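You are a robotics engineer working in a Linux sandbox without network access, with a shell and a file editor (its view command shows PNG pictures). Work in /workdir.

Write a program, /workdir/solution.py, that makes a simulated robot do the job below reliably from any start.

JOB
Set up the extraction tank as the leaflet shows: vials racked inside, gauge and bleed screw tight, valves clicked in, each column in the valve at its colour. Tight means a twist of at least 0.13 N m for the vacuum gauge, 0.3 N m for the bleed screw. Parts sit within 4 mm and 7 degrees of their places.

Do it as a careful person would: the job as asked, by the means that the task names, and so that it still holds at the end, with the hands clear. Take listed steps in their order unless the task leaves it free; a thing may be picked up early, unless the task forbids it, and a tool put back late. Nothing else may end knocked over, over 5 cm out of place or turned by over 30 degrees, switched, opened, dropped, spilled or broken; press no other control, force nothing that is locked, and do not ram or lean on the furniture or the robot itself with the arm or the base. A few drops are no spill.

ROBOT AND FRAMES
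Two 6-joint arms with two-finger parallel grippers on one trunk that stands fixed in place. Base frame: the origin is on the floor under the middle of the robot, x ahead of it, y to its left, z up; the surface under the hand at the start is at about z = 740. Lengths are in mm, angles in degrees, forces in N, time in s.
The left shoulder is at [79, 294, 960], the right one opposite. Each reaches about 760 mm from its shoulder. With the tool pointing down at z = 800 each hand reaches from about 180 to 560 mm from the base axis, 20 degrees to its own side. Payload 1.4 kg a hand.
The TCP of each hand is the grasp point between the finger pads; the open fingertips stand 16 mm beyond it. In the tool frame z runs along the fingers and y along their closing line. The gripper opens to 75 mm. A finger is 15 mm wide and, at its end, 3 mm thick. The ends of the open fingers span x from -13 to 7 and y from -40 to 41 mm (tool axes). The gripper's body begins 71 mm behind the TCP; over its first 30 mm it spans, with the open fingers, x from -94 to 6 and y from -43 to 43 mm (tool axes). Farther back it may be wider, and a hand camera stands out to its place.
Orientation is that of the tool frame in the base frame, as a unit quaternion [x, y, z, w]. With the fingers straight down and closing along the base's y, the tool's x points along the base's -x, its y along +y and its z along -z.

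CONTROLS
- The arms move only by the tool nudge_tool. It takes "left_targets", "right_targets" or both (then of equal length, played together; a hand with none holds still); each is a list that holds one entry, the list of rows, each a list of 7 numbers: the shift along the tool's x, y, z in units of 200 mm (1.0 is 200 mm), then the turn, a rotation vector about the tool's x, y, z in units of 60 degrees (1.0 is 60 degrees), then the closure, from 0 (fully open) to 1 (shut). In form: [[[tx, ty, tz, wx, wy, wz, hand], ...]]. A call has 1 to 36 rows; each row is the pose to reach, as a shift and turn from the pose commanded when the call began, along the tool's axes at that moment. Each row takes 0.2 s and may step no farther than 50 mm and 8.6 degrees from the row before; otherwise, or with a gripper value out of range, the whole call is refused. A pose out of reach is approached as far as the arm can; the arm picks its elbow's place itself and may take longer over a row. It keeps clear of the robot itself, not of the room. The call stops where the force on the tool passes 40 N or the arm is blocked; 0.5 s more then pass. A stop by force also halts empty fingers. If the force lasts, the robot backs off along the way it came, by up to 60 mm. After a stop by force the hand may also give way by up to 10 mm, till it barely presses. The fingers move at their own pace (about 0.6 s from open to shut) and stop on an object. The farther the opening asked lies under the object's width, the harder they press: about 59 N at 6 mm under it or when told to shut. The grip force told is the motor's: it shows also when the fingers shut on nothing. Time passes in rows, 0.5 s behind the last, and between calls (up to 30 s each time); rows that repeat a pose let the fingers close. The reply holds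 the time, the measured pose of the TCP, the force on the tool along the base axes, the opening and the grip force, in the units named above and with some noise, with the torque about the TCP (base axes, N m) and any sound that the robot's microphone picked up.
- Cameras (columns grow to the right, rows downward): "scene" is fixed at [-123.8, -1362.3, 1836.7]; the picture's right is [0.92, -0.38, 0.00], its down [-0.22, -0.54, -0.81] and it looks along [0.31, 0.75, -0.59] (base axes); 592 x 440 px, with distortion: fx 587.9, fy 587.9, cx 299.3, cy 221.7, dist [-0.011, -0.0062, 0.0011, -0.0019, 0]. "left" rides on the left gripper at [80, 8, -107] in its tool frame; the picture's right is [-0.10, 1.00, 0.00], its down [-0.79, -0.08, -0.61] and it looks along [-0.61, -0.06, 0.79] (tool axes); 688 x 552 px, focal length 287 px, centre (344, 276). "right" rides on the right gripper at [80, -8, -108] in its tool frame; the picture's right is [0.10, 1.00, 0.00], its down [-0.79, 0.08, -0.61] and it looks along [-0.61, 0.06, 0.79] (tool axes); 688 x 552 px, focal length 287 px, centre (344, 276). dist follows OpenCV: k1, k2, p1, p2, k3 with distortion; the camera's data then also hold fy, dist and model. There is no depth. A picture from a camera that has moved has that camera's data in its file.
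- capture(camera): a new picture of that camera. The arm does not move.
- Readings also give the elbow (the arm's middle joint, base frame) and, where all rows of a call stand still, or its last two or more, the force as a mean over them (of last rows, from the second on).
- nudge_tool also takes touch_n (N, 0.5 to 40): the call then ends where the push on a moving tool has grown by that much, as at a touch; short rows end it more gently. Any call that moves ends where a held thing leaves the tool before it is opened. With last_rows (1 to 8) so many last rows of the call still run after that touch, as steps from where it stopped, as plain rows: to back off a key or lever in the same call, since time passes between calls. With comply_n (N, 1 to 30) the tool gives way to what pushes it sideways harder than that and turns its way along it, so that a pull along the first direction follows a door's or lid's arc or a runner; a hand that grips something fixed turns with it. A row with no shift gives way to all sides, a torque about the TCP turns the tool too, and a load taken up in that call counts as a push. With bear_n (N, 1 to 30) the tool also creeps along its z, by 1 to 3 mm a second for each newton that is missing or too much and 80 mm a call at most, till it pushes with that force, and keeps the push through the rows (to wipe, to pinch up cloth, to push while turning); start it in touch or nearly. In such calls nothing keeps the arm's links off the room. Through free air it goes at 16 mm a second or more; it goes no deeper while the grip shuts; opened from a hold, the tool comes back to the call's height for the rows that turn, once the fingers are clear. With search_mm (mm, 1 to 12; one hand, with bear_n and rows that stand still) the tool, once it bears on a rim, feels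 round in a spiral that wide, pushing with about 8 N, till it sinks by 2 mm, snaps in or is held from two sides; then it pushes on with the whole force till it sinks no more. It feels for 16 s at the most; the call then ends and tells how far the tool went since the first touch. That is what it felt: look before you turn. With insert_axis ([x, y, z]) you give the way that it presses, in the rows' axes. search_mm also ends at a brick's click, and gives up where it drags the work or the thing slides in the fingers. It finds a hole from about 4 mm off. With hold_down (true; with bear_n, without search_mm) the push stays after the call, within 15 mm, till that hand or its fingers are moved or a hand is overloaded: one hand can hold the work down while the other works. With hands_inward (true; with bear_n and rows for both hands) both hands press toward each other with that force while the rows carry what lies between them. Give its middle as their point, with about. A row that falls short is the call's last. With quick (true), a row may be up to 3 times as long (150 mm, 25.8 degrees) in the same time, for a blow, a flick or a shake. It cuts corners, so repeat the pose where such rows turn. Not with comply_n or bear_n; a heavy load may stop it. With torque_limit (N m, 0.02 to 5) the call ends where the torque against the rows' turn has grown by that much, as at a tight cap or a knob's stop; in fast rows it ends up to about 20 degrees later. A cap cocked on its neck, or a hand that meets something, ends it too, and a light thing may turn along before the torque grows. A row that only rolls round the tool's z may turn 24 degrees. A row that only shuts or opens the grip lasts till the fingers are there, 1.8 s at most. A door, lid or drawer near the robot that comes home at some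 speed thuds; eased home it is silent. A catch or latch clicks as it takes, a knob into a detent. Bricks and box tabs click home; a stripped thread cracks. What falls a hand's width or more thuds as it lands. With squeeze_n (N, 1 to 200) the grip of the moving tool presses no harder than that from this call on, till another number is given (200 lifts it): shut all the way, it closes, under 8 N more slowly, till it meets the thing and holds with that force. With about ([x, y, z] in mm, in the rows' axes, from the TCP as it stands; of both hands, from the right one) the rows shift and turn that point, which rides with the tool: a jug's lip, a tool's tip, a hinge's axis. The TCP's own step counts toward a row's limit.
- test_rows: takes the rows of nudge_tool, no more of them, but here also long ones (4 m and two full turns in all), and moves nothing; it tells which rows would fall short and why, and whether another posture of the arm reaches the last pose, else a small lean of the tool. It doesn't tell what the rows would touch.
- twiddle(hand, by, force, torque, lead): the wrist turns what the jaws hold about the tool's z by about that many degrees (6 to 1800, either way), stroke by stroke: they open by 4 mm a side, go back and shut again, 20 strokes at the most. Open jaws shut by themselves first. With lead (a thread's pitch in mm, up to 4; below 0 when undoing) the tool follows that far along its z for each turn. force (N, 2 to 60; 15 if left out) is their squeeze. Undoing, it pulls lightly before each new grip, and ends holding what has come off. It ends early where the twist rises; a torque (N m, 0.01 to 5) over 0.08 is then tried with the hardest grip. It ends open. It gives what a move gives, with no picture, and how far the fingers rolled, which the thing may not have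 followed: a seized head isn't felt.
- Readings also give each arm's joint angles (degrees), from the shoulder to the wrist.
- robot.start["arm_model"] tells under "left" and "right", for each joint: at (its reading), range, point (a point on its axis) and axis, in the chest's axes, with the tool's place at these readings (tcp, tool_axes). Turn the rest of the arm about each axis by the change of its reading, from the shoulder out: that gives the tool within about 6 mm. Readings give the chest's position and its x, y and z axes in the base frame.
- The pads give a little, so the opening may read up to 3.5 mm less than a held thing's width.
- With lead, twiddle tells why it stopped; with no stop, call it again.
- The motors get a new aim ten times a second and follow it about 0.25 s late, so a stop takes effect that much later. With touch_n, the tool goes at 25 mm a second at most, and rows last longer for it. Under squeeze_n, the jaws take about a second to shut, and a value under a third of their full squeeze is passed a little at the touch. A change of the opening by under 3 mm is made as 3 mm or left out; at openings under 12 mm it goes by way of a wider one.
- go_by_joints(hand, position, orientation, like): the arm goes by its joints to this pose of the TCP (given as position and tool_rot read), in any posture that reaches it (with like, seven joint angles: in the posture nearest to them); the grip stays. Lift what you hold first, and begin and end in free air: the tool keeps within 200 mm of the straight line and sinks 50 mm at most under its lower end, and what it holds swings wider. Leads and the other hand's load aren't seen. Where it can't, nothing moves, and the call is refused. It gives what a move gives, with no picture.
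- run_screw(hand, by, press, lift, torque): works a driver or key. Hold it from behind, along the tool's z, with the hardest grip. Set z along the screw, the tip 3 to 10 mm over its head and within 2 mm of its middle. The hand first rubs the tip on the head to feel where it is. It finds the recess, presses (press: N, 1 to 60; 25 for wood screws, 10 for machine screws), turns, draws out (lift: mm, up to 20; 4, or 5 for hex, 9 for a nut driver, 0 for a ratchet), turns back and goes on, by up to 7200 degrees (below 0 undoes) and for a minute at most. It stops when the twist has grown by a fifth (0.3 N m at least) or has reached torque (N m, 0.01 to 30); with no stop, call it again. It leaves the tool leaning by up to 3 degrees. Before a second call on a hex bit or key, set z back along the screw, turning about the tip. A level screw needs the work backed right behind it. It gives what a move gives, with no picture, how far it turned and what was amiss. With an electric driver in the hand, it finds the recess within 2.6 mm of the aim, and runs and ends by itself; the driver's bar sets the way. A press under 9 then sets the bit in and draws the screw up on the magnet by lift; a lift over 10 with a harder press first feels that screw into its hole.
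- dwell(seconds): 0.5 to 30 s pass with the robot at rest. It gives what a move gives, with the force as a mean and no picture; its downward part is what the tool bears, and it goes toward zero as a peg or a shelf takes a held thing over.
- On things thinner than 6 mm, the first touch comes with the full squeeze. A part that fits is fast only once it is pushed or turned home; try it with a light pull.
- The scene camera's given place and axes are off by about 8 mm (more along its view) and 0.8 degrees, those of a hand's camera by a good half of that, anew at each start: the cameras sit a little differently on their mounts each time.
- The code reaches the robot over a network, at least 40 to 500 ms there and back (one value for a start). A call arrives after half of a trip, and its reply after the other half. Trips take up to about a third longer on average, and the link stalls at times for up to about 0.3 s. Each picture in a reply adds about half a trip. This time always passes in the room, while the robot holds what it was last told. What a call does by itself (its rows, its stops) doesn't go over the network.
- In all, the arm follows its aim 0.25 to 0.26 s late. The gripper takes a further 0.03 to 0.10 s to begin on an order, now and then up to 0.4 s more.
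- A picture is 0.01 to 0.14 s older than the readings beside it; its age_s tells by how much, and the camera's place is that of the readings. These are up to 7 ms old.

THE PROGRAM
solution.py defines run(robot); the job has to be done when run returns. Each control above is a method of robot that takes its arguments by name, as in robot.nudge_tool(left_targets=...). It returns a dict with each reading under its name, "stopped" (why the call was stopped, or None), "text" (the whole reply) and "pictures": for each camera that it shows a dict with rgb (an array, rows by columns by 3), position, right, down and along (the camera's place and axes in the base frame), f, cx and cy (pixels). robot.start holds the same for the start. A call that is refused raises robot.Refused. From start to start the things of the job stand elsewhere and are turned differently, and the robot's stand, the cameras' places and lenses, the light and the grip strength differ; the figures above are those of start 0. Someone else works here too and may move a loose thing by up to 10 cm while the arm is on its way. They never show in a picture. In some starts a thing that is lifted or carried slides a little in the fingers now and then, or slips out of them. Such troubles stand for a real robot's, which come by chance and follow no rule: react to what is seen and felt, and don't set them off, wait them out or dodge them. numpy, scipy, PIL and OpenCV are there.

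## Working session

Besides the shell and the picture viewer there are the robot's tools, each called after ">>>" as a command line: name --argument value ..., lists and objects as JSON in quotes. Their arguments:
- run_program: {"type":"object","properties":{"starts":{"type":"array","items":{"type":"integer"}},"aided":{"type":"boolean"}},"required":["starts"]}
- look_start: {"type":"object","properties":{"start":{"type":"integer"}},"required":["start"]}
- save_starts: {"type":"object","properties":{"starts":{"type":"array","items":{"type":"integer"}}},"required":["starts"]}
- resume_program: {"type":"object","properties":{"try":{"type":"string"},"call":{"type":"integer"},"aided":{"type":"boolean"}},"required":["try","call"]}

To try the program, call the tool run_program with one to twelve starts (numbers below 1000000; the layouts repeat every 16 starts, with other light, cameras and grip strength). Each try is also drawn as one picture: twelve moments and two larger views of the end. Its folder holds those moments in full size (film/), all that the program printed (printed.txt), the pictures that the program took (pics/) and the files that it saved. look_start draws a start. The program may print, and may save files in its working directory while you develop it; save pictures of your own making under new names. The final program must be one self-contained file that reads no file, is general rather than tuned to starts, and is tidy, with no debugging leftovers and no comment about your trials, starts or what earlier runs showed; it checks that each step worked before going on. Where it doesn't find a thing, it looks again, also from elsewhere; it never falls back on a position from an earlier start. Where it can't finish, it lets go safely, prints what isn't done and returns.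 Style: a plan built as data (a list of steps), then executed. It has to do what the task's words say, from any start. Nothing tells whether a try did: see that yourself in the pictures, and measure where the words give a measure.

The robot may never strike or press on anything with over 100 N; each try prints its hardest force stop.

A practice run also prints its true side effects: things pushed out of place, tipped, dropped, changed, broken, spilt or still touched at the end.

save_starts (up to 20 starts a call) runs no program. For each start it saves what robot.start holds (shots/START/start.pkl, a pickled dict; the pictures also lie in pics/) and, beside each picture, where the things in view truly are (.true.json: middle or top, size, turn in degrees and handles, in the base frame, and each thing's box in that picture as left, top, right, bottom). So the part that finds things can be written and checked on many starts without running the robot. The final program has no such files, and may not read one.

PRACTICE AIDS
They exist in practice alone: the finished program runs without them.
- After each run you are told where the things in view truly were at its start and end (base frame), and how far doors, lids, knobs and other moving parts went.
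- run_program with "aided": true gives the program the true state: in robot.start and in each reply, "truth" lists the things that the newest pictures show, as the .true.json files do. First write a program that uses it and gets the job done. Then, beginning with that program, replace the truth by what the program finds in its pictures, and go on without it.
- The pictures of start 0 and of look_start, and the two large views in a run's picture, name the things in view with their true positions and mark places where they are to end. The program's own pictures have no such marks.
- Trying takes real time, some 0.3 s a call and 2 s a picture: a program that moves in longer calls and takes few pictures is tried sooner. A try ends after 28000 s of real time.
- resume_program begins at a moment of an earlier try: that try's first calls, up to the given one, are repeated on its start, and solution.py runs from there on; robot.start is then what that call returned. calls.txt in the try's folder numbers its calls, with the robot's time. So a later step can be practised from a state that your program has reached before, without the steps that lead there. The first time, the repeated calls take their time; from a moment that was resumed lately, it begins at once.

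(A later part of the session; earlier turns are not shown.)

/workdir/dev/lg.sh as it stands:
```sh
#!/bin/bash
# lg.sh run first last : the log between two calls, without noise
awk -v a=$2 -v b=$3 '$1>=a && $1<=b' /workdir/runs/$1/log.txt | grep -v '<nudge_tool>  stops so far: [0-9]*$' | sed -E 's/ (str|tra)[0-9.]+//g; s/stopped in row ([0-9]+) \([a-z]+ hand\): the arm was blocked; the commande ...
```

```bash
cd /workdir; for r in runs/014_*; do awk -v r=${r:13} '/STEP/{s=$0} s~/vial [0-9]/ && (/ sink | lower | push /){gsub(/ +/," "); print r, $0}' $r/log.txt | cut -c1-140; done | head -150
```

```text
t23  244 531 lower [-0.7 -0.5 51.3] -> [-2. -1.4 28.6] F [-0.7 -0.2 0.1]
t23  247 535 lower [-2.8 -1.9 2.2] -> [-3. -2.1 0.1] F [-0.5 1.3 6.3]
t23  247 535 sink [-2. -1.4 28.6] -> [-3. -2.1 0.1] F [-0.5 1.3 6.3]
t23  268 572 lower [-6.9 -4.5 46.8] -> [-7.5 -4.8 45.6] F [1.7 1.3 9.2]
t23  269 573 push 5 [-7.8 -5. 45.3] F [ 2.2 1.7 11.8] lean 1.5
t23  279 588 lower [-0.5 -0.3 51.3] -> [-1.8 -1.7 36.4] F [-1.1 -1.4 2.9]
t23  280 589 sink [-1.8 -1.7 36.4] -> [-2. -1.4 35.3] F [2.4 0.9 6.9]
t23  281 590 push 5 [-2.5 -2. 34.5] F [0.8 0.7 6.9] lean 0.4
t23  304 641 lower [ 0.4 0.9 52.5] -> [-0. 0.2 32.6] F [ 0.3 -0.3 1.5]
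t23  307 645 lower [-0.5 0.2 8.6] -> [-0.1 0.4 0.2] F [ 0.1 -0.1 3.8]
t23  307 645 sink [-0. 0.2 32.6] -> [-0.1 0.4 0.2] F [ 0.1 -0.1 3.8]
t23  326 679 lower [-0.2 -0.6 47.9] -> [ 0.3 -0.4 33.9] F [0.1 0. 0.9]
t23  330 684 lower [0.3 0.4 9.4] -> [0.4 0.3 2.6] F [ 0.3 -0.5 2.4]
t23  330 684 sink [ 0.3 -0.4 33.9] -> [0.4 0.3 2.6] F [ 0.3 -0.5 2.4]
t23  331 686 push 5 [0.3 0.2 2.3] F [ 0.9 -0.1 6.6] lean 0.4
t23  348 717 lower [ 0.2 -0.6 50.8] -> [ 4.7 1.4 40.8] F [-1.7 -1.1 7.8]
t23  349 718 push 5 [-0.8 -1.9 30.3] F [1.6 0.8 1.8] lean 0.6
t23  356 728 lower [ 0.3 0.3 50. ] -> [ 4.7 2.8 41.4] F [-1.7 -1.5 8.6]
t23  357 730 push 5 [-0.8 -0.6 29.9] F [2.2 0.2 1.3] lean 0.4
t23  367 754 lower [ 0.5 -0. 50.9] -> [ 2.9 1.2 43.3] F [-2.1 -0.9 9. ]
t23  368 755 push 5 [-2. -2.1 30.8] F [ 2.1 0.8 -0.3] lean 0.7
t23  376 766 lower [ 1.1 0.3 50.8] -> [ 4.3 1.7 43.6] F [-3.1 -0.7 9.9]
t23  377 768 push 5 [-1.2 -2.8 32.4] F [0.5 2. 1.5] lean 0.7
t23  386 781 lower [-1.2 -0. 49. ] -> [ 3.4 2.4 42.9] F [-2.2 -1.7 8.5]
t23  387 782 push 5 [-1.9 -0.9 30.9] F [1.9 0.2 0.5] lean 0.2
t23  397 806 lower [ 0.1 1.7 49.4] -> [ 2.1 2.2 43.2] F [-1.5 -2.2 10.5]
t23  398 807 push 5 [-2.2 -0.4 32.9] F [ 1. -0.8 1.2] lean 0.6
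t23  408 822 lower [ 0.8 -0.9 52.2] -> [ 3.8 0.7 43.2] F [-2.6 -2.3 7.7]
t23  409 823 push 5 [-1.4 -2. 31.9] F [ 1.5 -0.6 0.5] lean 0.2
t23  423 845 lower [-0.4 0.7 20.3] -> [1.3 0.7 8.9] F [ 0.3 -1.1 0.6]
t23  424 847 lower [1.3 0.7 8.9] -> [1.5 0.7 0.2] F [ 0.9 -0.5 1.1]
t23  424 847 sink [1.3 0.7 8.9] -> [1.5 0.7 0.2] F [ 0.9 -0.5 1.1]
t23  447 883 lower [-0.7 0.3 49.5] -> [-0.3 0.4 33. ] F [ 0. -0.1 1. ]
t23  451 888 lower [ 0.2 1.5 13.5] -> [1.3 2.1 2.9] F [-0.4 -0.7 3.9]
t23  451 888 sink [-0.3 0.4 33. ] -> [1.3 2.1 2.9] F [-0.4 -0.7 3.9]
t23  452 890 push 5 [1.5 1.8 2.8] F [ 0.1 -0.2 6.9] lean 0.5
t23  502 974 lower [-0.1 -0.2 50.5] -> [ 1.3 0.4 32.1] F [0.2 0.8 1.4]
t23  506 979 lower [ 2.4 0.8 12.7] -> [5.3 2.3 2.9] F [-0.7 -0.3 4.2]
t23  506 979 sink [ 1.3 0.4 32.1] -> [5.3 2.3 2.9] F [-0.7 -0.3 4.2]
t23  507 980 push 5 [4.9 1.8 2.3] F [-1.5 0.1 8.7] lean 1.8
t27  194 459 lower [-0.5 -0.3 51.6] -> [-1.2 -0.5 31.7] F [0.8 0.7 0.1]
t27  198 464 lower [-1.8 0.4 10.4] -> [-2.5 -0. 0.3] F [-0.7 0. 5.4]
t27  198 464 sink [-1.2 -0.5 31.7] -> [-2.5 -0. 0.3] F [-0.7 0. 5.4]
t27  214 493 lower [ 0.1 0.4 50.8] -> [-0.7 0.3 32.3] F [0.8 0.7 2. ]
t27  218 499 lower [-1. -0.8 10.8] -> [-0.8 -0.9 0.4] F [1.4 0.3 6.2]
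t27  218 499 sink [-0.7 0.3 32.3] -> [-0.8 -0.9 0.4] F [1.4 0.3 6.2]
t27  238 535 lower [-0.7 -0.7 50.8] -> [-0.5 -0.1 32.1] F [-1.8 0.9 0.9]
t27  242 541 lower [-0.1 -1.1 11.8] -> [ 0.2 -1.2 1.1] F [-0.9 -1.1 4.5]
t27  242 541 sink [-0.5 -0.1 32.1] -> [ 0.2 -1.2 1.1] F [-0.9 -1.1 4.5]
t27  243 542 push 5 [ 0.1 -1.2 0.9] F [-2.6 -1.6 6.3] lean 1.0
t27  262 577 lower [-0.8 -0.2 50.8] -> [ 0.7 0.3 33.5] F [1.9 0.3 0.4]
t27  266 583 lower [ 1.2 -0.3 9. ] -> [ 1.5 -0.2 -0.9] F [-0.7 0.5 0.5]
t27  266 583 sink [ 0.7 0.3 33.5] -> [ 1.5 -0.2 -0.9] F [-0.7 0.5 0.5]
t27  285 621 lower [-0.1 0.6 51.6] -> [ 1.5 0.7 43.8] F [-0.9 -1.3 6.8]
t27  286 622 push 5 [ 1.1 0.4 43.6] F [-0.5 -0.9 5.7] lean 0.3
t27  293 632 lower [-0.2 0.7 51.3] -> [ 0.8 0.9 43.4] F [-0.1 -2.3 7.9]
t27  294 634 push 5 [ 0.3 0.6 43.2] F [1.4 0.2 7.3] lean 0.3
t27  305 663 lower [-0.1 0.2 50.2] -> [ 0.1 0.7 48.5] F [-0.4 -0.8 7.9]
t27  306 665 push 5 [-0.2 0.2 48.1] F [-1.6 -1.4 8. ] lean 0.5
t27  314 676 lower [ 0.8 1.5 51.7] -> [ 2.3 2.2 42.9] F [-0.7 -1.5 7.5]
t27  315 678 push 5 [ 2. 1.6 42.6] F [-1. -1.2 6.9] lean 0.1
t27  326 695 lower [ 0.4 0.1 50.5] -> [-0.2 0.4 42.9] F [-0.3 -2.4 7.5]
t27  327 697 push 5 [-0.9 0. 42.8] F [-0.4 0. 6. ] lean 0.5
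t27  340 730 lower [-0.3 0.5 50.6] -> [-0.8 2.4 34.9] F [-0.5 0.6 0.6]
t27  345 737 lower [-1.8 2. 11.7] -> [-1.7 2.2 0.2] F [-0.1 0.6 0.3]
t27  345 737 sink [-0.8 2.4 34.9] -> [-1.7 2.2 0.2] F [-0.1 0.6 0.3]
t28  151 310 lower [-0.5 -0.8 51.4] -> [-0.2 -0.8 34.4] F [ 0.7 -0.5 -0.1]
t28  156 315 lower [-0. 1. 12.8] -> [0.5 1.6 1.5] F [-0.3 0.3 0.2]
t28  156 315 sink [-0.2 -0.8 34.4] -> [0.5 1.6 1.5] F [-0.3 0.3 0.2]
t28  157 317 push 5 [-0.8 0.8 -0.4] F [-0.2 -0.2 5.2] lean 0.6
t28  175 346 lower [ 0.2 0.6 50.8] -> [-1.1 -0.6 33.5] F [-0.3 0.1 2.8]
t28  176 347 sink [-1.1 -0.6 33.5] -> [-0.5 -0.3 31.9] F [-1.8 0.4 7.8]
t28  177 348 push 5 [-1.4 -0.8 31.5] F [-0.5 -0.7 4.9] lean 0.3
t28  194 379 lower [ 0.2 -0.1 50.5] -> [ 0.1 -0.5 32.4] F [ 1. -0.6 0.1]
t28  198 383 lower [-0.4 -1.4 9.7] -> [-0.5 -1.9 3.8] F [-0.1 0.2 6.1]
t28  198 383 sink [ 0.1 -0.5 32.4] -> [-0.5 -1.9 3.8] F [-0.1 0.2 6.1]
t28  199 384 push 5 [-1. -1.1 3.4] F [1.1 1.2 7.6] lean 0.3
t28  217 414 lower [ 0.6 -0. 50.1] -> [-0.7 -0.5 32. ] F [0.5 0. 0.5]
t28  221 418 lower [-2. -1. 9.9] -> [-2.3 -0.7 0. ] F [ 0.4 -0.2 5.5]
t28  221 418 sink [-0.7 -0.5 32. ] -> [-2.3 -0.7 0. ] F [ 0.4 -0.2 5.5]
t28  238 444 lower [ 0.3 -0.6 51. ] -> [-1.5 -0.9 33.4] F [-1. 0.8 2.6]
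t28  242 448 lower [-1.6 -1.2 7.3] -> [-1.5 -1.2 0.8] F [-0.9 -0.9 7.2]
t28  242 448 sink [-1.5 -0.9 33.4] -> [-1.5 -1.2 0.8] F [-0.9 -0.9 7.2]
t28  259 474 lower [-0.2 -0.2 49.8] -> [ 0. -0.4 33.3] F [-0.1 -0.3 0.8]
t28  263 478 lower [-0.3 0.2 12.8] -> [-0.4 0.2 0.3] F [-0.5 -0.1 4.6]
t28  263 478 sink [ 0. -0.4 33.3] -> [-0.4 0.2 0.3] F [-0.5 -0.1 4.6]
t29  119 248 lower [-0.5 0.4 53.3] -> [-1.3 0.3 29.7] F [ 0.4 -0.7 0.4]
t29  122 251 lower [-2. 0.2 7.6] -> [-2.3 0.1 0.5] F [-1.2 -0.1 6.3]
t29  122 251 sink [-1.3 0.3 29.7] -> [-2.3 0.1 0.5] F [-1.2 -0.1 6.3]
t29  140 280 lower [ 0.1 -0.2 50.6] -> [-0.3 -0.3 33.2] F [ 0.2 -0.6 2.2]
t29  141 281 sink [-0.3 -0.3 33.2] -> [ 0.4 0.1 32.3] F [-0.9 -0.5 5.7]
t29  142 282 push 5 [ 0.1 -0.1 32.3] F [-1. -0.6 4.2] lean 0.2
t29  151 294 lower [-0.1 0.1 52. ] -> [ 0.2 -0.1 34.4] F [-2.2 -0.6 5.7]
t29  152 295 sink [ 0.2 -0.1 34.4] -> [ 0.8 0.1 34.2] F [-2.7 -0.8 7.4]
t29  153 296 push 5 [ 0.5 -0.1 34. ] F [-1.5 -0.2 6.3] lean 0.3
t29  165 324 lower [ 0.6 0.7 54.4] -> [-0.2 0.2 30.2] F [0.1 0.3 0.3]
t29  168 327 lower [0.5 0. 7.9] -> [0.8 0.1 0.1] F [-0.3 -0.8 4.4]
t29  168 327 sink [-0.2 0.2 30.2] -> [0.8 0.1 0.1] F [-0.3 -0.8 4.4]
t29  185 354 lower [-0.6 0.1 47.8] -> [ 0.2 0.1 33.9] F [-0.2 -0.2 1.2]
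t29  190 360 lower [ 0.7 0.4 10.1] -> [1.2 0.6 0.5] F [-0.1 0.4 1.6]
t29  190 360 sink [ 0.2 0.1 33.9] -> [1.2 0.6 0.5] F [-0.1 0.4 1.6]
t29  208 389 lower [-0.6 0.2 50.6] -> [-0. -0. 34.1] F [-0.1 -0.4 1.1]
t29  212 394 lower [-0.1 0.1 9.4] -> [-0. 0.2 0.2] F [0.6 0.3 1.3]
t29  212 394 sink [-0. -0. 34.1] -> [-0. 0.2 0.2] F [0.6 0.3 1.3]
t29  233 429 lower [ 0.4 -0.3 50.1] -> [-0.1 -0.8 34.1] F [0.4 0.1 0.7]
t29  237 433 lower [-0.1 -0.5 8.1] -> [ 0.3 0.1 -0.2] F [ 0.3 -1. 2.9]
t29  237 433 sink [-0.1 -0.8 34.1] -> [ 0.3 0.1 -0.2] F [ 0.3 -1. 2.9]
t32  144 297 lower [-0.4 -0.4 51.5] -> [-0.7 -0.5 31.6] F [0.5 0.3 0.8]
t32  145 298 sink [-0.7 -0.5 31.6] -> [-1.1 -0.6 28.6] F [-0.1 -1.9 7.5]
t32  146 300 push 5 [-1.7 -0.8 28.4] F [-0.6 -1.5 5.6] lean 0.6
t32  154 309 lower [ 0.1 -0.3 50.2] -> [-1.3 -1. 32.2] F [0.3 0.7 0.8]
t32  158 314 lower [-0.9 0.1 12.8] -> [-0.8 0.1 1.4] F [-0.3 0.2 6.6]
t32  158 314 sink [-1.3 -1. 32.2] -> [-0.8 0.1 1.4] F [-0.3 0.2 6.6]
t32  159 315 push 5 [-1. -0.2 1.2] F [ 0. -0.1 7.3] lean 0.4
t32  178 346 lower [ 0.8 0.2 49.8] -> [ 0. -0.2 34. ] F [ 0.3 -0.4 0.6]
t32  182 350 lower [0.3 0.3 9.2] -> [0.3 0.4 0.1] F [-0.2 -0.2 2.5]
t32  182 350 sink [ 0. -0.2 34. ] -> [0.3 0.4 0.1] F [-0.2 -0.2 2.5]
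t32  199 377 lower [-0.6 -0.4 49.6] -> [-0.4 -0. 33. ] F [0.3 0.2 1. ]
t32  203 381 lower [-0.7 0.3 13.2] -> [-0.8 0.4 0.3] F [-0.8 -1. 4.6]
t32  203 381 sink [-0.4 -0. 33. ] -> [-0.8 0.4 0.3] F [-0.8 -1. 4.6]
t32  221 410 lower [ 0.2 -0.5 50.7] -> [ 0. -1. 32.4] F [ 0.7 0.3 -0.6]
t32  225 414 lower [-0.7 -1.3 11.5] -> [-1.3 -1.6 -0.3] F [-0.3 -0.5 4.8]
t32  225 414 sink [ 0. -1. 32.4] -> [-1.3 -1.6 -0.3] F [-0.3 -0.5 4.8]
t32  242 442 lower [ 0.6 0.5 50.1] -> [-0.2 -0.2 30.2] F [-1.6 -0.6 -0.7]
t32  245 446 lower [-0.5 0.3 7.4] -> [-0.6 0.2 -1.6] F [ 0. -1. 4.3]
t32  245 446 sink [-0.2 -0.2 30.2] -> [-0.6 0.2 -1.6] F [ 0. -1. 4.3]
t33  250 560 lower [-0.3 -0.4 52. ] -> [-0.1 -0.6 30.6] F [-0.7 0.4 1.2]
t33  253 564 lower [-0.3 1. 6.7] -> [-0.1 1. -0.5] F [-0.4 -0.3 5.4]
t33  253 564 sink [-0.1 -0.6 30.6] -> [-0.1 1. -0.5] F [-0.4 -0.3 5.4]
t33  271 596 lower [ 0.3 -0.5 52.4] -> [-0. -0.4 33.2] F [ 0.9 -0.8 0.5]
t33  275 600 lower [-0.5 -0.1 8.9] -> [-1.1 -0.3 1.1] F [-0.9 -0.6 2.9]
t33  275 600 sink [-0. -0.4 33.2] -> [-1.1 -0.3 1.1] F [-0.9 -0.6 2.9]
t33  276 602 push 5 [-1.5 -0.8 0.1] F [-1.4 -0.1 6.1] lean 0.3
t33  295 632 lower [ 0.2 -0.5 51.6] -> [ 4.7 1. 41.5] F [-3.7 0.1 8.2]
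t33  296 634 push 5 [-2.1 -0.6 33.8] F [0.3 0.6 0.2] lean 0.5
t33  306 648 lower [-0.6 0.4 50.8] -> [ 4.6 1.5 41.3] F [-3.3 -0.9 6.1]
t33  307 649 push 5 [-1.9 0.8 31.7] F [ 1.6 -0.4 0.9] lean 0.9
t33  319 677 lower [ 0.1 -0.1 50.1] -> [-1.1 -0.4 32.4] F [ 0.9 -0.8 1.4]
t33  323 682 lower [-0.8 -0.1 11.8] -> [-0.4 0.1 -0.1] F [-1. -0.7 4.9]
t33  323 682 sink [-1.1 -0.4 32.4] -> [-0.4 0.1 -0.1] F [-1. -0.7 4.9]
t33  349 723 lower [-0.2 -0.3 49.7] -> [ 2.7 0.4 35.1] F [ 0.3 -0.2 3.6]
t33  350 724 sink [ 2.7 0.4 35.1] -> [ 8.1 0.8 34.7] F [-3.3 -0.5 7.9]
t33  351 726 push 5 [ 7.5 -0.2 34.4] F [-0.2 0.3 6.5] lean 1.9
t33  359 736 lower [ 0.6 -0.4 50. ] -> [ 8. -0.2 41.4] F [-5.1 -1. 7.2]
t33  360 738 push 5 [ 7.4 -0.6 40.8] F [-3.2 0.2 7.9] lean 1.5
t33  374 769 lower [ 0.2 0.1 51.5] -> [13.1 0. 46.5] F [-3.6 -0.2 8. ]
t33  375 771 push 5 [13.1 0. 46.5] F [-2.2 -0.9 9.9] lean 3.4
t33  384 783 lower [ 1.5 0.4 49.7] -> [ 3.6 -0.6 33.3] F [-1.2 -0.7 1.2]
t33  388 788 lower [ 2.2 -0.2 13.9] -> [ 2.7 -0.2 -0.5] F [ 0.4 -0.4 0. ]
t33  388 788 sink [ 3.6 -0.6 33.3] -> [ 2.7 -0.2 -0.5] F [ 0.4 -0.4 0. ]
```

```bash
cd /workdir; dev/lg.sh 014_start37 846 1146 150 | grep -v "^[0-9]* look [lr] *$"
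```

```text
846 look r rac0.54
846 STEP valve 3 clicked in
846 plan valve [441.6 -13.6 745.6] axis [-0.9 0.4 0. ] left a90 w32 [-4.9 0.8 16.1] cost 20.3 STOP [339.5 -122.5 747.2] None 10.2s
850 look l pur0.56 val0.24
854 straddle (441 -6 755 y-91 p40) err [-0.9 0.8 0.9] open 40
855 grasp 32.2/32.1 50N
857 look l val0.78 shift [-1.1 1.1 -2. ] 5.5deg
857 PRINT Trying again, since there is no room for the hand at the valve.
860 look l lid0.59 val0.67 shift [1.4 0.1 -2.8] 3.2deg
861 carry (604 -63 792 y-43 p42) open 32.2 [4.9 -1. 33.9] lean 0.7
863 lower [-3.4 4. -1.8] -> [-3. 3.8 -1.9] F [-2.2 2.6 2. ]
867 plan valve [601.6 -60.4 750.7] axis [-0.7 -0.7 -0.2] right a-75 w14 [4.9 0. 24.7] cost 15.4 STOP [556.1 -131.1 747.2] None 3.3s
871 look r val0.29
871 relocate valve
877 RELOCATED valve [601.7 -60.5 750.8] -> [606.1 -66.2 746.4] axis [-0.9 -0.5 -0. ] None
877 MOVED valve
877 NOT PUT valve [63.9 72.9 -0.3] lean 60.1
877 plan valve [606.1 -66.2 746.4] axis [-0.9 -0.5 -0. ] right a-60 w14 [4.9 0. 26. ] cost 15.9 STOP [556.1 -131.1 747.2] None 2.7s
881 straddle (595 -74 756 y50 p30) err [-0.2 -0.3 0.4] open 22
882 grasp 12.8/14.4 50N
884 look r tan0.50 val0.86 shift [-1.1 -0.3 -0.1] 5.2deg
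885 carry (557 -160 780 y-270 p36) open 12.8 [1.6 1.6 26.4] lean 0.2
887 lower [1.4 0.2 5.5] -> [1. -0.1 1.5] F [-3.6 1. 2.7]
891 look r rac0.54 via0.32 via0.51 via0.34
891 put valve [1.5 0.6 -0.3] lean 1.4
891 plan valve [557.4 -146.5 747.2] axis [-0. -1. 0.] right a55 w14 [-2.5 0. 29.7] cost 6.3 0.7s
894 look r rac0.40
896 straddle (556 -161 755 y-91 p-35) err [1.4 -0.3 1. ] open 28
897 grasp 13.2/14.4 50N
899 look r rac0.42 val0.98 shift [-0.2 -0.3 0.3] 1.0deg
901 look r rac0.38 val0.95 shift [-0.4 0.1 0.5] 0.6deg
901 carry (417 -189 897 y16 p53) open 13.0 [-2.4 0.1 18.3] lean 0.7
903 look l val0.94 shift [-0.2 -0. -0. ] 0.7deg
904 side look [-2.4 0.1 18.3] -> [-3.2 0. 17.9] lean 1.3
908 lower [0.8 -0. 13.3] -> [6.4 2. 10.6] F [-0.1 0.4 2.6]
909 push 5 [5.7 1.9 9.7] F [-2.2 -0.6 7.8] lean 2.0
911 look r rac0.36 via0.16 via0.17 via0.17 via0.18 via0.17 val1.00 shift [0.3 0. 0.2] 0.3deg
911 NOT ENTERED [7.8 3.1 10.7] lean 3.1 
914 look r rac0.34 val0.98 shift [-0.5 0.1 0.6] 0.8deg
916 lower [-0.3 0.2 12.6] -> [1.1 0.3 7.9] F [-4.4 -0.9 6.4]
917 push 5 [0.4 0.5 7.2] F [-0.2 -0.1 5.5] lean 0.2
919 push 11 [-1.7 0.4 3.4] F [0.2 -0.4 10.3] lean 0.5
921 look r rac0.37 via0.18 via0.15 via0.19 via0.18 val0.99 shift [0. 0. 0.2] 0.7deg
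921 entered [0.9 0.3 5.2] lean 0.8 
925 put valve [0.9 0.5 5. ] lean 0.9
925 upright valve right a15 [0. 0. 25.5]
929 straddle (427 -188 883 y15 p15) err [-0.7 -0.3 -3.3] open 28
930 grasp 13.2/14.4 50N
931 push 12 [-0.1 0.1 3.9] F [0.4 -0.6 15.6] lean 0.3
932 push 18 [-0.7 -0.4 2.5] F [-0.3 0.7 17.9] lean 0.5
933 <nudge_tool> heard: snap
933 push 24 [-1.6 -1. -2.6] F [0. 0.3 22.6] lean 0.9
938 STEP valve 4 clicked in
938 plan valve [519.9 -17. 745.8] axis [-1. 0.1 0. ] right a-75 w14 [4.9 0. 24.7] cost 14.1 STOP [556.1 -119.1 747.2] None 5.4s
942 straddle (509 -15 758 y-6 p12) err [-0.4 -0.5 1.1] open 28
943 grasp 12.8/14.4 50N
945 look r tan0.50 val0.78 shift [0. 0.1 -0.5] 0.3deg
946 carry (557 -146 786 y90 p15) open 12.8 [2.2 0.8 27.8] lean 0.4
948 lower [-0.4 -0.9 7.5] -> [0.5 -0.7 0.1] F [-1.1 0.2 2.4]
952 look r rac0.50 yel0.48 via0.56
952 put valve [1.5 -0.6 -0.4] lean 2.3
952 plan valve [557.5 -135.7 747.4] axis [-0. -1. 0.] right a55 w14 [-2.5 0. 29.7] cost 6.1 0.7s
955 look r rac0.39
957 straddle (557 -152 756 y-90 p-34) err [0.3 -0.2 0.5] open 28
958 grasp 12.8/14.4 50N
960 look r rac0.41 val0.98 shift [-0. -0.1 -0.2] 0.2deg
962 look r tan0.58 rac0.35 pur0.48 val0.99 shift [-0.8 -0. 0.9] 2.0deg
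962 carry (421 -225 901 y15 p55) open 12.8 [1.3 0.1 22.5] lean 1.8
964 look l val0.98 shift [0.1 -0. -0.1] 1.6deg
965 side look [1.3 0.1 22.5] -> [1.1 0.3 22.1] lean 0.2
969 lower [-0. 0.1 14.6] -> [0.9 -0.4 7.2] F [-5.9 -1.9 7.2]
970 push 5 [-0.1 -0.5 5.5] F [-0.3 -0.4 5.7] lean 0.3
972 push 11 [-1.7 -0.8 2.9] F [-0.5 0.6 10.6] lean 0.1
974 look r tan0.56 rac0.36 pur0.59 via0.28 via0.31 via0.33 via0.24 via0.35 val1.00 shift [-0.1 0.1 0.3] 0.7deg
974 entered [1. -0. 5.5] lean 1.4 
978 put valve [-0. -0.1 5.6] lean 0.9
978 upright valve right a15 [0. 0. 25.5]
982 straddle (427 -223 883 y15 p15) err [0.8 0.8 1.1] open 28
983 grasp 13.2/14.4 50N
984 push 12 [-1.1 0.1 3.4] F [-0.2 -0.2 13.4] lean 0.5
985 <nudge_tool> heard: snap
985 push 18 [-1.7 -0.2 -1.4] F [-1.1 -0.7 17.7] lean 0.9
990 STEP valve 5 clicked in
990 plan valve [693.8 37.5 746.2] axis [-0.2 1. -0. ] left a-45 w14 [4.6 0. 27.3] cost 27.1 STOP [368.8 22.6 745.3] strip 1.0s
1003 straddle (690 52 756 y-58 p45) err [0.9 0.2 1.6] open 22
1004 grasp 12.6/14.4 49N
1006 look l val0.83 shift [4.6 -1. 4.8] 8.1deg
1008 look l rac0.31 val0.77 shift [0.3 0.1 -0.7] 0.3deg
1008 carry (355 12 790 y-135 p-45) open 12.6 [-3.4 -0.1 17. ] lean 3.1
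1008 side look [-3.4 -0.1 17. ] -> [-3.4 -0.1 17. ] lean 3.1
1010 lower [-0.4 0.3 15.4] -> [0.8 0.4 14.6] F [-2.5 1.4 5.4]
1011 push 5 [0.8 0.3 13.9] F [-1.7 -0.1 5.5] lean 2.3
1012 NOT ENTERED [1.1 0.9 15.2] lean 2.6 
1015 look l lid0.50 rac0.31 val0.78 shift [-1. -0.3 -0. ] 2.1deg
1021 lower [-0.7 -0.2 7. ] -> [0.1 0.2 4.4] F [-2.8 1. 6.4]
1022 push 5 [0.1 0.1 3.7] F [-2.4 0.2 8. ] lean 1.2
1024 look l rac0.31 val0.51 shift [0. -0. -0.] 0.0deg
1024 NOT ENTERED [0. -0.2 5.5] lean 1.4 
1027 look l lid0.60 rac0.30 val0.72 shift [-0.8 -0.1 -0.4] 2.0deg
1027 side look [0.1 -2.1 23.3] -> [0.1 -2.1 23.3] lean 1.1
1032 lower [1.1 0.3 15. ] -> [2.6 0.6 13.3] F [-3.7 4.3 8.7]
1033 push 5 [1.6 0.1 12.6] F [-1.2 0.9 9.1] lean 3.6
1034 NOT ENTERED [1.8 -0.3 13.9] lean 4.0 
1037 look l rac0.29 val0.60 shift [-0.2 -0. 0.3] 0.3deg
1043 lower [-1.6 -0.1 4.3] -> [0.3 0.4 2.9] F [-3.1 -0.1 6.3]
1044 push 5 [0.2 0.6 1.7] F [-2.4 1.6 11.4] lean 2.0
1046 look l rac0.30 val0.57 shift [-0.1 -0. -0.2] 0.5deg
1046 NOT ENTERED [-0.7 -0. 4.4] lean 2.0 
1049 look l tan0.56 rac0.29 val0.79 shift [-0.1 0. -0. ] 0.2deg
1055 lower [1.1 1.2 14.5] -> [2.8 0.8 12.6] F [-2.5 2.4 7.6]
1056 push 5 [2.2 0.5 12. ] F [-0.8 1. 10.4] lean 2.9
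1057 NOT ENTERED [2.6 -0.5 13.5] lean 2.9 
1060 look l rac0.28 val0.72 shift [-0.1 0. -0.2] 0.4deg
1060 side look [1.5 -0.2 15. ] -> [1.5 -0.2 15. ] lean 2.1
1066 lower [-0.2 -0.3 4.9] -> [0.7 -0.3 2.8] F [-3.3 0.2 7.9]
1067 push 5 [0.1 -0.1 1.8] F [-3.3 2.3 12.1] lean 2.1
1069 look l rac0.29 val0.62 shift [0.1 0.1 -0.4] 0.4deg
1069 NOT ENTERED [-0.2 -0.4 4.8] lean 2.1 
1072 look l rac0.27 val0.75 shift [-0.2 0. -0.7] 0.9deg
1078 lower [-3.2 -1.5 4.9] -> [-2.5 -2.2 3.8] F [-2.8 5.5 10.1]
1079 push 5 [-4.1 -2.9 2.7] F [-1.8 4.9 11.6] lean 0.5
1081 look l rac0.29 val0.64 shift [0. 0. -0.4] 0.6deg
1081 NOT ENTERED [-1.6 -1.1 5.5] lean 0.6 
1084 look l rac0.29 val0.81 shift [0.2 0.2 0.2] 0.6deg
1084 PRINT Trying again, since the valve doesn't go into the strip.
1087 look l lid0.40 rac0.30 val0.78 shift [-0.3 0.1 -0.1] 0.7deg
1089 carry (550 -55 778 y-43 p38) open 12.4 [2.3 -0.3 16.7] lean 1.2
1091 lower [-7. 5.1 0.8] -> [-4.1 1.8 0.8] F [-1.6 1.6 2.4]
1095 look l lid0.49 rac0.52
1095 plan valve [556.8 -63. 748.9] axis [-0.7 0.7 0. ] right a55 w14 [-2.5 0. 29.7] cost 7.4 0.5s
1100 look r rac0.50
1105 PRINT Trying again, since the fingers don't get round the valve.
1105 plan valve [558.3 -64.5 747.2] axis [-0.7 0.7 0. ] right a65 w14 [-3.2 0. 29.2] cost 10.0 1.0s
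1109 straddle (547 -54 757 y-223 p-24) err [-1.4 -2.1 0. ] open 28
1110 grasp 13.0/14.4 50N
1112 look r val0.98 shift [-0.2 0.1 0.5] 1.4deg
1115 look r rac0.48 via0.43 via0.45 via0.41 via0.39 val0.91 shift [-0.3 0. 0.7] 0.1deg
1115 carry (414 -255 895 y-0 p63) open 13.0 [-4.1 0.1 18.7] lean 0.5
1117 look l val0.95 shift [-0.4 -0. -0.3] 0.3deg
1118 side look [-4.1 0.1 18.7] -> [-4.9 -0.8 17.8] lean 0.8
1122 lower [-0.9 -0.2 12. ] -> [1.8 0. 8.7] F [-6.6 -0.5 6.9]
1123 push 5 [0.5 -0.1 7.3] F [0.7 0. 4.8] lean 1.3
1125 push 9 [-0.4 -1.2 4.4] F [2.4 0.9 7.4] lean 1.2
1127 look r rac0.47 val0.99 shift [0.1 0. 0.5] 0.4deg
1127 entered [1.5 0.1 6.1] lean 1.1 
1131 put valve [0.2 0. 5.9] lean 3.0
1131 upright valve right a15 [0. 0. 25.5]
1135 straddle (426 -256 885 y0 p15) err [0.1 0.9 1.8] open 28
1136 grasp 13.0/14.4 50N
1137 push 12 [-0.3 -0.4 3.5] F [-1.1 0.1 13.7] lean 0.5
1138 push 18 [-0.7 -0.5 2. ] F [-1.2 -0.5 19.4] lean 0.7
1139 <nudge_tool> heard: snap
1139 push 24 [-3.3 -0.8 -4.1] F [-1.3 -0.2 24.5] lean 1.2
1144 STEP column 1 in its valve
1144 plan red [491.6 155.7 775.3] axis [-0. 0. 1.] left a30 w15 [0. 0. 45.] cost 3.0 0.7s
```

```bash
cd /workdir; export OPENBLAS_NUM_THREADS=1; cat dev/vrel.py | head -40; python dev/vrel.py 014 valve | cut -c1-200; grep -h "blocked" runs/014*/log.txt | wc -l; grep -h -B3 -A2 "blocked" runs/01[234]*/log.txt | cut -c1-170 | head -60
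```

```text
import re,sys,glob
for f in sorted(glob.glob('/workdir/runs/%s_start*/log.txt'%sys.argv[1])):
    L=open(f).read().split('\n'); kind=None; pushes=[]
    for i,l in enumerate(L):
        m=re.search(r' plan (\w+) .*(left|right) a(-?\d+) w',l)
        if m: kind=m.group(1) if 'STOP' not in l else None; a=m.group(3)
        if 'upright' in l: kind=None
        if kind!=sys.argv[2]: continue
        m=re.search(r'carry \((.*?)\)',l)
        if m: carry=' '.join(m.group(1).split()[3:]); n=0
        if ' lower ' in l: pushes=[re.findall(r'\[(.*?)\]',l)[1].split()[2]]
        m=re.search(r'push (\d+) \[(.*?)\]',l)
        if m: pushes.append('%sN:%s'%(m.group(1),m.group(2).split()[2]))
        if 'NOT ENTERED' in l: n+=1
        m=re.search(r'  entered \[(.*?)\] (.*)',l)
        if m:
            after=next((x for x in L[i:] if ' put ' in x or 'NOT PUT' in x or 'PRINT' in x),'')
            print(f[-15:-8],l.split()[0],'a'+a,carry,'n%d'%n,*pushes,'| in',re.sub(' +',' ',m.group(1)),m.group(2),'|',re.sub(' +',' ',after[11:70]).replace('put '+kind,''))
start23 793 a15 y-60 p14 n0 7.7 5N:6.9 12N:4.4 18N:3.4 24N:-3.2 | in 0.3 0. 1.1 lean 0.6 fast |   [ 0.2 -0.3 1. ] lean 2.5
start23 873 a75 y30 p76 n0 9.3 5N:7.8 8N:5.3 | in 1.5 0.9 8.  lean 0.3  |   [1.2 0.6 7.5] lean 1.5
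start23 935 a-45 y-165 p-34 n2 9.3 5N:7.3 12N:2.1 | in -0.6 0.3 6.1 lean 1.5  |   [-1. -0.1 6.2] lean 2.8
start23 1005 a-60 y-165 p-61 n3 10.6 5N:8.1 11N:3.2 | in -0.9 -0.6 7.7 lean 1.2  |   [-0.5 -0.3 7.5] lean 1.1
start27 633 a15 y-61 p14 n0 7.2 5N:4.6 12N:2.2 18N:-3.5 | in  0.3 -2.1 -0.9 lean 2.2 fast |   [ 0. -0.8 0.7] lean 2.7
start27 662 a55 y30 p53 n0 8.4 5N:7.2 11N:3.7 | in 1.3 0.5 5.5 lean 2.9  |   [1.2 0.8 5.4] lean 2.2
start27 733 a55 y31 p53 n1 9.7 5N:9.2 11N:4.5 | in 2.3 1.3 6.9 lean 1.3  | PRINT Trying again, since the valve is nowhere to be seen.
start28 540 a15 y-60 p14 n0 9.6 5N:8.2 12N:6.2 18N:3.2 24N:-0.6 28N:-3.4 | in  0.1 -0.5 4.3 lean 2.4  |   [-0.2 -0.2 3.9] lean 2.2
start28 596 a65 y31 p65 n0 8.1 5N:7.1 8N:5.1 | in 0.6 0.4 8.2 lean 1.5  |   [1.4 0.9 8. ] lean 2.5
start28 636 a55 y-16 p56 n0 9.2 5N:7.1 12N:1.3 | in  2. -0.4 5.7 lean 1.6  |   [ 0.4 -0.2 5.6] lean 0.6
start28 703 a55 y15 p53 n1 6.9 5N:5.7 10N:2.6 | in 0.8 0.1 5.5 lean 0.8  |   [0.6 0.1 5.1] lean 1.1
start28 742 a75 y-15 p77 n0 9.4 5N:5.8 11N:0.8 | in  0.1 -0.1 5.2 lean 1.1  |   [ 3.1 -0.5 5.3] lean 3.7
start29 557 a0 y-60 p-1 n1 9.6 5N:9.9 18N:4.6 24N:-1. | in -0.7 0.1 -0.3 lean 0.8 fast |   [ 0. -0.1 1. ] lean 0.3
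start29 587 a0 y-255 p-2 n0 8.6 5N:6.8 12N:4.8 18N:3.7 24N:0.1 | in -0.2 -0.3 0.6 lean 2.9 fast |   [ 0.3 -0.3 1.5] lean 2.6
start29 614 a0 y90 p-2 n0 8. 5N:6.9 12N:4.8 18N:0.7 | in -0.1 -0.4 0.8 lean 0.6 fast |   [-0. -0.3 1.6] lean 0.2
start29 666 a75 y-14 p78 n0 9.3 5N:5.9 10N:-0.1 | in -0.3 -0.3 4.6 lean 1.1  |   [ 2.7 -0.1 5.2] lean 3.0
start29 725 a65 y15 p64 n0 5.8 9N:3.3 | in -0.2 -0.3 5.6 lean 1.2  |   [1.4 0.6 5.8] lean 2.3
start32 537 a0 y-45 p-2 n0 8. 5N:6.9 12N:4.4 18N:2.6 24N:-4.1 | in -0.4 1. -0.2 lean 2.3 fast |   [0. 0.1 0.6] lean 1.0
start32 564 a30 y-60 p30 n0 7.1 5N:5.5 12N:0.1 18N:-5.5 | in -0. -2.1 -1.  lean 1.2 fast |   [ 0.8 -1.3 -0.8] lean 1.6
start32 589 a30 y-45 p30 n0 6.1 5N:4.9 12N:-0.4 18N:-2. 18N:-3.5 | in  0.7 -3.2 4.  lean 3.1  |   [-1.7 1.9 3.4] lean 4.5
start32 644 a65 y15 p64 n0 7.9 5N:6.4 9N:5.8 | in 1.7 0.3 7.8 lean 2.9  |  NOT PUT valve [1.8 0.7 9.7] lean 1.9
start32 680 a0 y15 p-1 n0 8.3 5N:7.8 12N:4.5 18N:3.3 24N:-2.7 | in -0.9 -0.1 0.4 lean 3.4 fast |   [-1.4 -0.7 -0.3] lean 1.3
start32 806 a65 y-15 p63 n0 9.5 5N:6.5 11N:-0.3 | in  5.8 -1.3 6.2 lean 1.6  |   [ 2.2 -0.8 5.9] lean 2.2
start33 718 a0 y-75 p0 n0 9.3 5N:9. 12N:5.5 18N:4.9 24N:-0.3 | in 0.4 0.4 1.5 lean 1.9 fast |   [-0.2 0.7 2.7] lean 1.2
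start33 746 a45 y15 p45 n0 8. 5N:7.2 12N:2.7 | in -0.5 -0.1 4.3 lean 1.0  |   [2.6 0.6 2.6] lean 0.7
start33 808 a55 y0 p56 n0 8.4 5N:7.3 11N:4.4 | in  0.4 -0.1 6.3 lean 2.9  |   [-1.1 -0.1 6. ] lean 2.1
start33 854 a55 y-60 p55 n0 8.7 5N:6.2 10N:1.7 | in  0.8 -1.5 5.7 lean 0.6  |   [ 0.5 -1.5 5.5] lean 0.8
start33 903 a55 y0 p54 n0 8.6 5N:7.6 11N:5.1 | in 3.7 0.4 7.6 lean 0.8  |   [-3. -0.9 6.7] lean 10.5
start34 486 a0 y-105 p-2 n0 7.1 5N:5.5 12N:1.3 18N:-2.2 | in  0.9 -0. 0.4 lean 1.1 fast |   [0.2 0.4 1.5] lean 2.1
start34 513 a65 y-14 p64 n0 8. 5N:5.7 9N:2.8 | in  1.9 -1.1 7.7 lean 4.0  |   [ 0.8 -0.2 7.5] lean 1.0
start34 552 a75 y-14 p73 n0 9.6 5N:6.5 9N:1.8 | in  0. -0.8 6.4 lean 2.4  |   [ 1.5 -0.7 6.1] lean 2.9
start34 598 a55 y30 p54 n0 7.9 5N:6.4 10N:3.9 | in 1.1 0.4 6.9 lean 1.8  |   [1.3 0.6 6.4] lean 1.6
start36 567 a0 y-45 p-2 n0 9. 5N:8.4 12N:5.4 18N:3.4 24N:2. | in -1.2 1.1 2.  lean 3.1 fast |   [-0.9 0.7 3.1] lean 1.8
start36 596 a0 y15 p-2 n0 8.7 5N:8.2 12N:5.3 18N:4.9 24N:-0.2 | in -0.6 -0.4 1.8 lean 0.4 fast |   [-0.3 -0.3 1.2] lean 1.2
start36 634 a75 y31 p74 n0 8.8 5N:6.8 9N:4.9 | in 0.5 0.1 8.4 lean 1.9  |  NOT PUT valve [-43.6 -15.7 -90.9] lean 105.1
start36 692 a55 y16 p54 n0 6.4 5N:5.3 10N:3.2 | in 1.3 0.3 5.6 lean 1.1  |   [0.6 0.1 5.2] lean 0.7
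start36 732 a55 y16 p55 n0 5.8 5N:4.4 10N:2.6 | in 1.1 0.2 4.9 lean 1.3  |   [ 0.7 -0. 4.5] lean 1.4
start36 794 a55 y1 p55 n0 5.9 5N:4.7 10N:3. | in  0.9 -0. 4.9 lean 0.3  |   [ 0.7 -0.3 4.8] lean 1.4
start37 774 a55 y30 p54 n0 8.4 5N:7.1 11N:3.8 | in 1.8 0.6 5.4 lean 1.3  |   [1.3 0.5 5.2] lean 0.4
start37 829 a55 y15 p52 n0 7.4 5N:6.9 11N:4.2 | in  0.7 -0. 5.8 lean 0.8  |   [1.3 0.4 5.3] lean 1.5
start37 921 a55 y16 p53 n1 7.9 5N:7.2 11N:3.4 | in 0.9 0.3 5.2 lean 0.8  |   [0.9 0.5 5. ] lean 0.9
start37 974 a55 y15 p55 n0 7.2 5N:5.5 11N:2.9 | in  1. -0. 5.5 lean 1.4  |   [-0. -0.1 5.6] lean 0.9
start37 1127 a65 y-0 p63 n0 8.7 5N:7.3 9N:4.4 | in 1.5 0.1 6.1 lean 1.1  |   [0.2 0. 5.9] lean 3.0
start41 586 a65 y-0 p62 n0 8. 5N:7.1 12N:1.5 | in  2.3 -0.3 5.5 lean 1.3  |   [1. 0. 5.3] lean 1.6
start41 639 a55 y-15 p56 n0 7.3 5N:5.1 11N:0.9 | in  1. -0.5 5.9 lean 3.3  |   [ 2. -0.9 5.5] lean 5.0
start41 679 a-60 y-165 p-59 n0 10.1 5N:8. 11N:3.2 | in -1.4 -0.5 7.4 lean 1.5  |   [-1.1 -0.6 7.5] lean 1.8
start41 717 a-60 y-165 p-60 n0 9.4 5N:5.8 11N:0.5 | in -0.2 -0.1 5.7 lean 1.2  |   [-0.6 -0.4 5.7] lean 0.3
start47 578 a15 y-45 p14 n0 4.5 12N:1.4 | in -0.6 0.7 -0.  lean 0.6 fast |   [ 0.2 -0.2 1.2] lean 2.1
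start47 745 a30 y-14 p30 n0 7.6 5N:7.5 12N:3.9 18N:1.7 24N:-6. | in  0.4 -0.2 -0.9 lean 0.9 fast |   [ 1. -0.2 0.3] lean 2.1
start47 822 a65 y-15 p62 n0 8.9 5N:7.4 11N:2.5 | in  3.1 -0.8 5.4 lean 2.4  |   [-0. 0.2 5.1] lean 1.7
start47 862 a-45 y-165 p-36 n0 10.2 5N:9. 12N:3.4 | in -0.5 0. 6.9 lean 1.3  |   [-0.5 -0. 7. ] lean 1.6
0
 797  1634   look r rac0.34 pur0.46 val0.98 shift [ 0.  -0.  -0.3] 0.1deg
 797  1634 PRINT Trying again, since the valve doesn't go into the lid.
 800  1636   look r tan0.59 val0.95 shift [-0.1 -0.   0.2] 0.1deg
 802  1648      <nudge_tool> stopped in row 10 (right hand): the arm was blocked; the commanded pose is now the measured one the right forearm leant on something, up to 1
 803  1651   carry (311 -199 784 y-269 p-36) open 13.0 [-24.6   1.5  -1.8] lean 0.9
 805  1654    lower [3.1 3.  6.7] -> [3.3 3.1 0.4] F [-1.4 -0.7 -0.1]
--
 899  2184   look r rac0.55 val0.96 shift [ 0.3  0.  -1.4] 0.2deg
 900  2190   side look [15.  -8.4 24.5] -> [13.4 -7.3 24.7] lean 5.4
 906  2200    lower [ 2.9 -2.7 19.5] -> [10.6 -7.7 17.6] F [-4.1  1.3 17.5]
 907  2202      <nudge_tool> stopped in row 3 (left hand): the arm was blocked; the commanded pose is now the measured one stopped in row 3 (left hand): the arm was block
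 907  2202     push 5 [16.6 -9.7 27.2] F [-0.6  0.6  0.6] lean 6.0
 908  2203   NOT ENTERED [ 9.6 15.  25.6] lean 5.5 
--
 918  2218   NOT ENTERED [ 6.2 14.  20.3] lean 4.2 
 920  2219   look l tan0.37 rac0.42 val0.95 shift [-0.1 -0.1  0.3] 0.5deg
 926  2230    lower [ 1.8 -0.5 19.8] -> [ 9.3 -4.9 17.8] F [-2.7  1.2 15.8]
 927  2232      <nudge_tool> stopped in row 3 (left hand): the arm was blocked; the commanded pose is now the measured one stopped in row 3 (left hand): the arm was block
 927  2232     push 5 [16.9 -7.8 29.3] F [0.5 0.5 0.1] lean 6.5
 928  2233   NOT ENTERED [ 7.5 14.7 26.8] lean 5.8 
--
1621  3023   look l tra0.60 val0.78 shift [-0.4  0.2  0.7] 0.9deg
1621  3023 PRINT Trying again, since the valve doesn't go into the lid.
1624  3026   look l val0.76 shift [-0.2  0.1  0.1] 0.4deg
1625  3034      <nudge_tool> stopped in row 27 (left hand): the arm was blocked; the commanded pose is now the measured one the left forearm leant on something, up to 23 
1626  3036      <nudge_tool> stopped in row 9 (left hand): the arm was blocked (forearm on something outside); the commanded pose is now the measured one the left forearm
1627  3038      <nudge_tool> stopped in row 6 (left hand): the arm was blocked; the commanded pose is now the measured one the left forearm leant on something, up to 26 N
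1627  3038 PRINT Letting go, since the left arm was stopped on its way.
1627  3038   ABANDON valve
--
 585  1340      <nudge_tool>  the right forearm leant on something, up to 20 N
 586  1342      <nudge_tool>  the right forearm leant on something, up to 28 N
 587  1343      <nudge_tool>  the right forearm leant on something, up to 39 N | hardest press of base, trunk or arm so far: 39 N
 588  1344      <nudge_tool> stopped in row 3 (right hand): the arm was blocked (forearm on something outside); the commanded pose is now the measured one the right forea
 589  1345      <nudge_tool>  hardest press of base, trunk or arm so far: 39 N
 590  1347      <nudge_tool> stopped in row 4 (right hand): the arm was blocked (forearm on something outside); the commanded pose is now the measured one the right forea
 591  1348      <nudge_tool>  the right forearm leant on something, up to 4 N | hardest press of base, trunk or arm so far: 39 N
 592  1350      <nudge_tool> stopped in row 3 (right hand): the arm was blocked; the commanded pose is now the measured one the right forearm leant on something, up to 48
 593  1350      <nudge_tool>  hardest press of base, trunk or arm so far: 39 N
 593  1350 PRINT Trying again, since the fingers don't get round the valve.
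--
 594  1353      <nudge_tool>  hardest press of base, trunk or arm so far: 39 N
 595  1353   look r rac0.48
 596  1355      <nudge_tool>  hardest press of base, trunk or arm so far: 39 N
 597  1357      <nudge_tool> stopped in row 3 (right hand): the arm was blocked (forearm on something outside); the commanded pose is now the measured one the right forea
 598  1358      <nudge_tool>  the right forearm leant on something, up to 5 N | hardest press of base, trunk or arm so far: 39 N
 599  1360      <nudge_tool> stopped in row 3 (right hand): the arm was blocked (forearm on something outside); the commanded pose is now the measured one the right forea
 600  1361      <nudge_tool>  the right forearm leant on something, up to 4 N | hardest press of base, trunk or arm so far: 39 N
 601  1362      <nudge_tool>  the right forearm leant on something, up to 24 N | hardest press of base, trunk or arm so far: 39 N
--
 607  1418   look l val0.76 shift [ 1.9 -0.1  2.3] 3.1deg
 607  1418 PRINT Trying again, since the valve doesn't go into the lid.
 610  1421   look l val0.73 shift [-11.7   0.1  -0.3] 17.1deg
 611  1428      <nudge_tool> stopped in row 18 (left hand): the arm was blocked; the commanded pose is now the measured one heard: snap | stopped in row 18 (left hand): t
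 612  1431   carry (252 30 791 y-99 p-29) open 12.8 [-20.6 -14.3  25.9] lean 4.9
 614  1435    lower [-7.7  8.4 22.7] -> [-8.   8.5 20.5] F [-4.7 -4.5 22. ]
```

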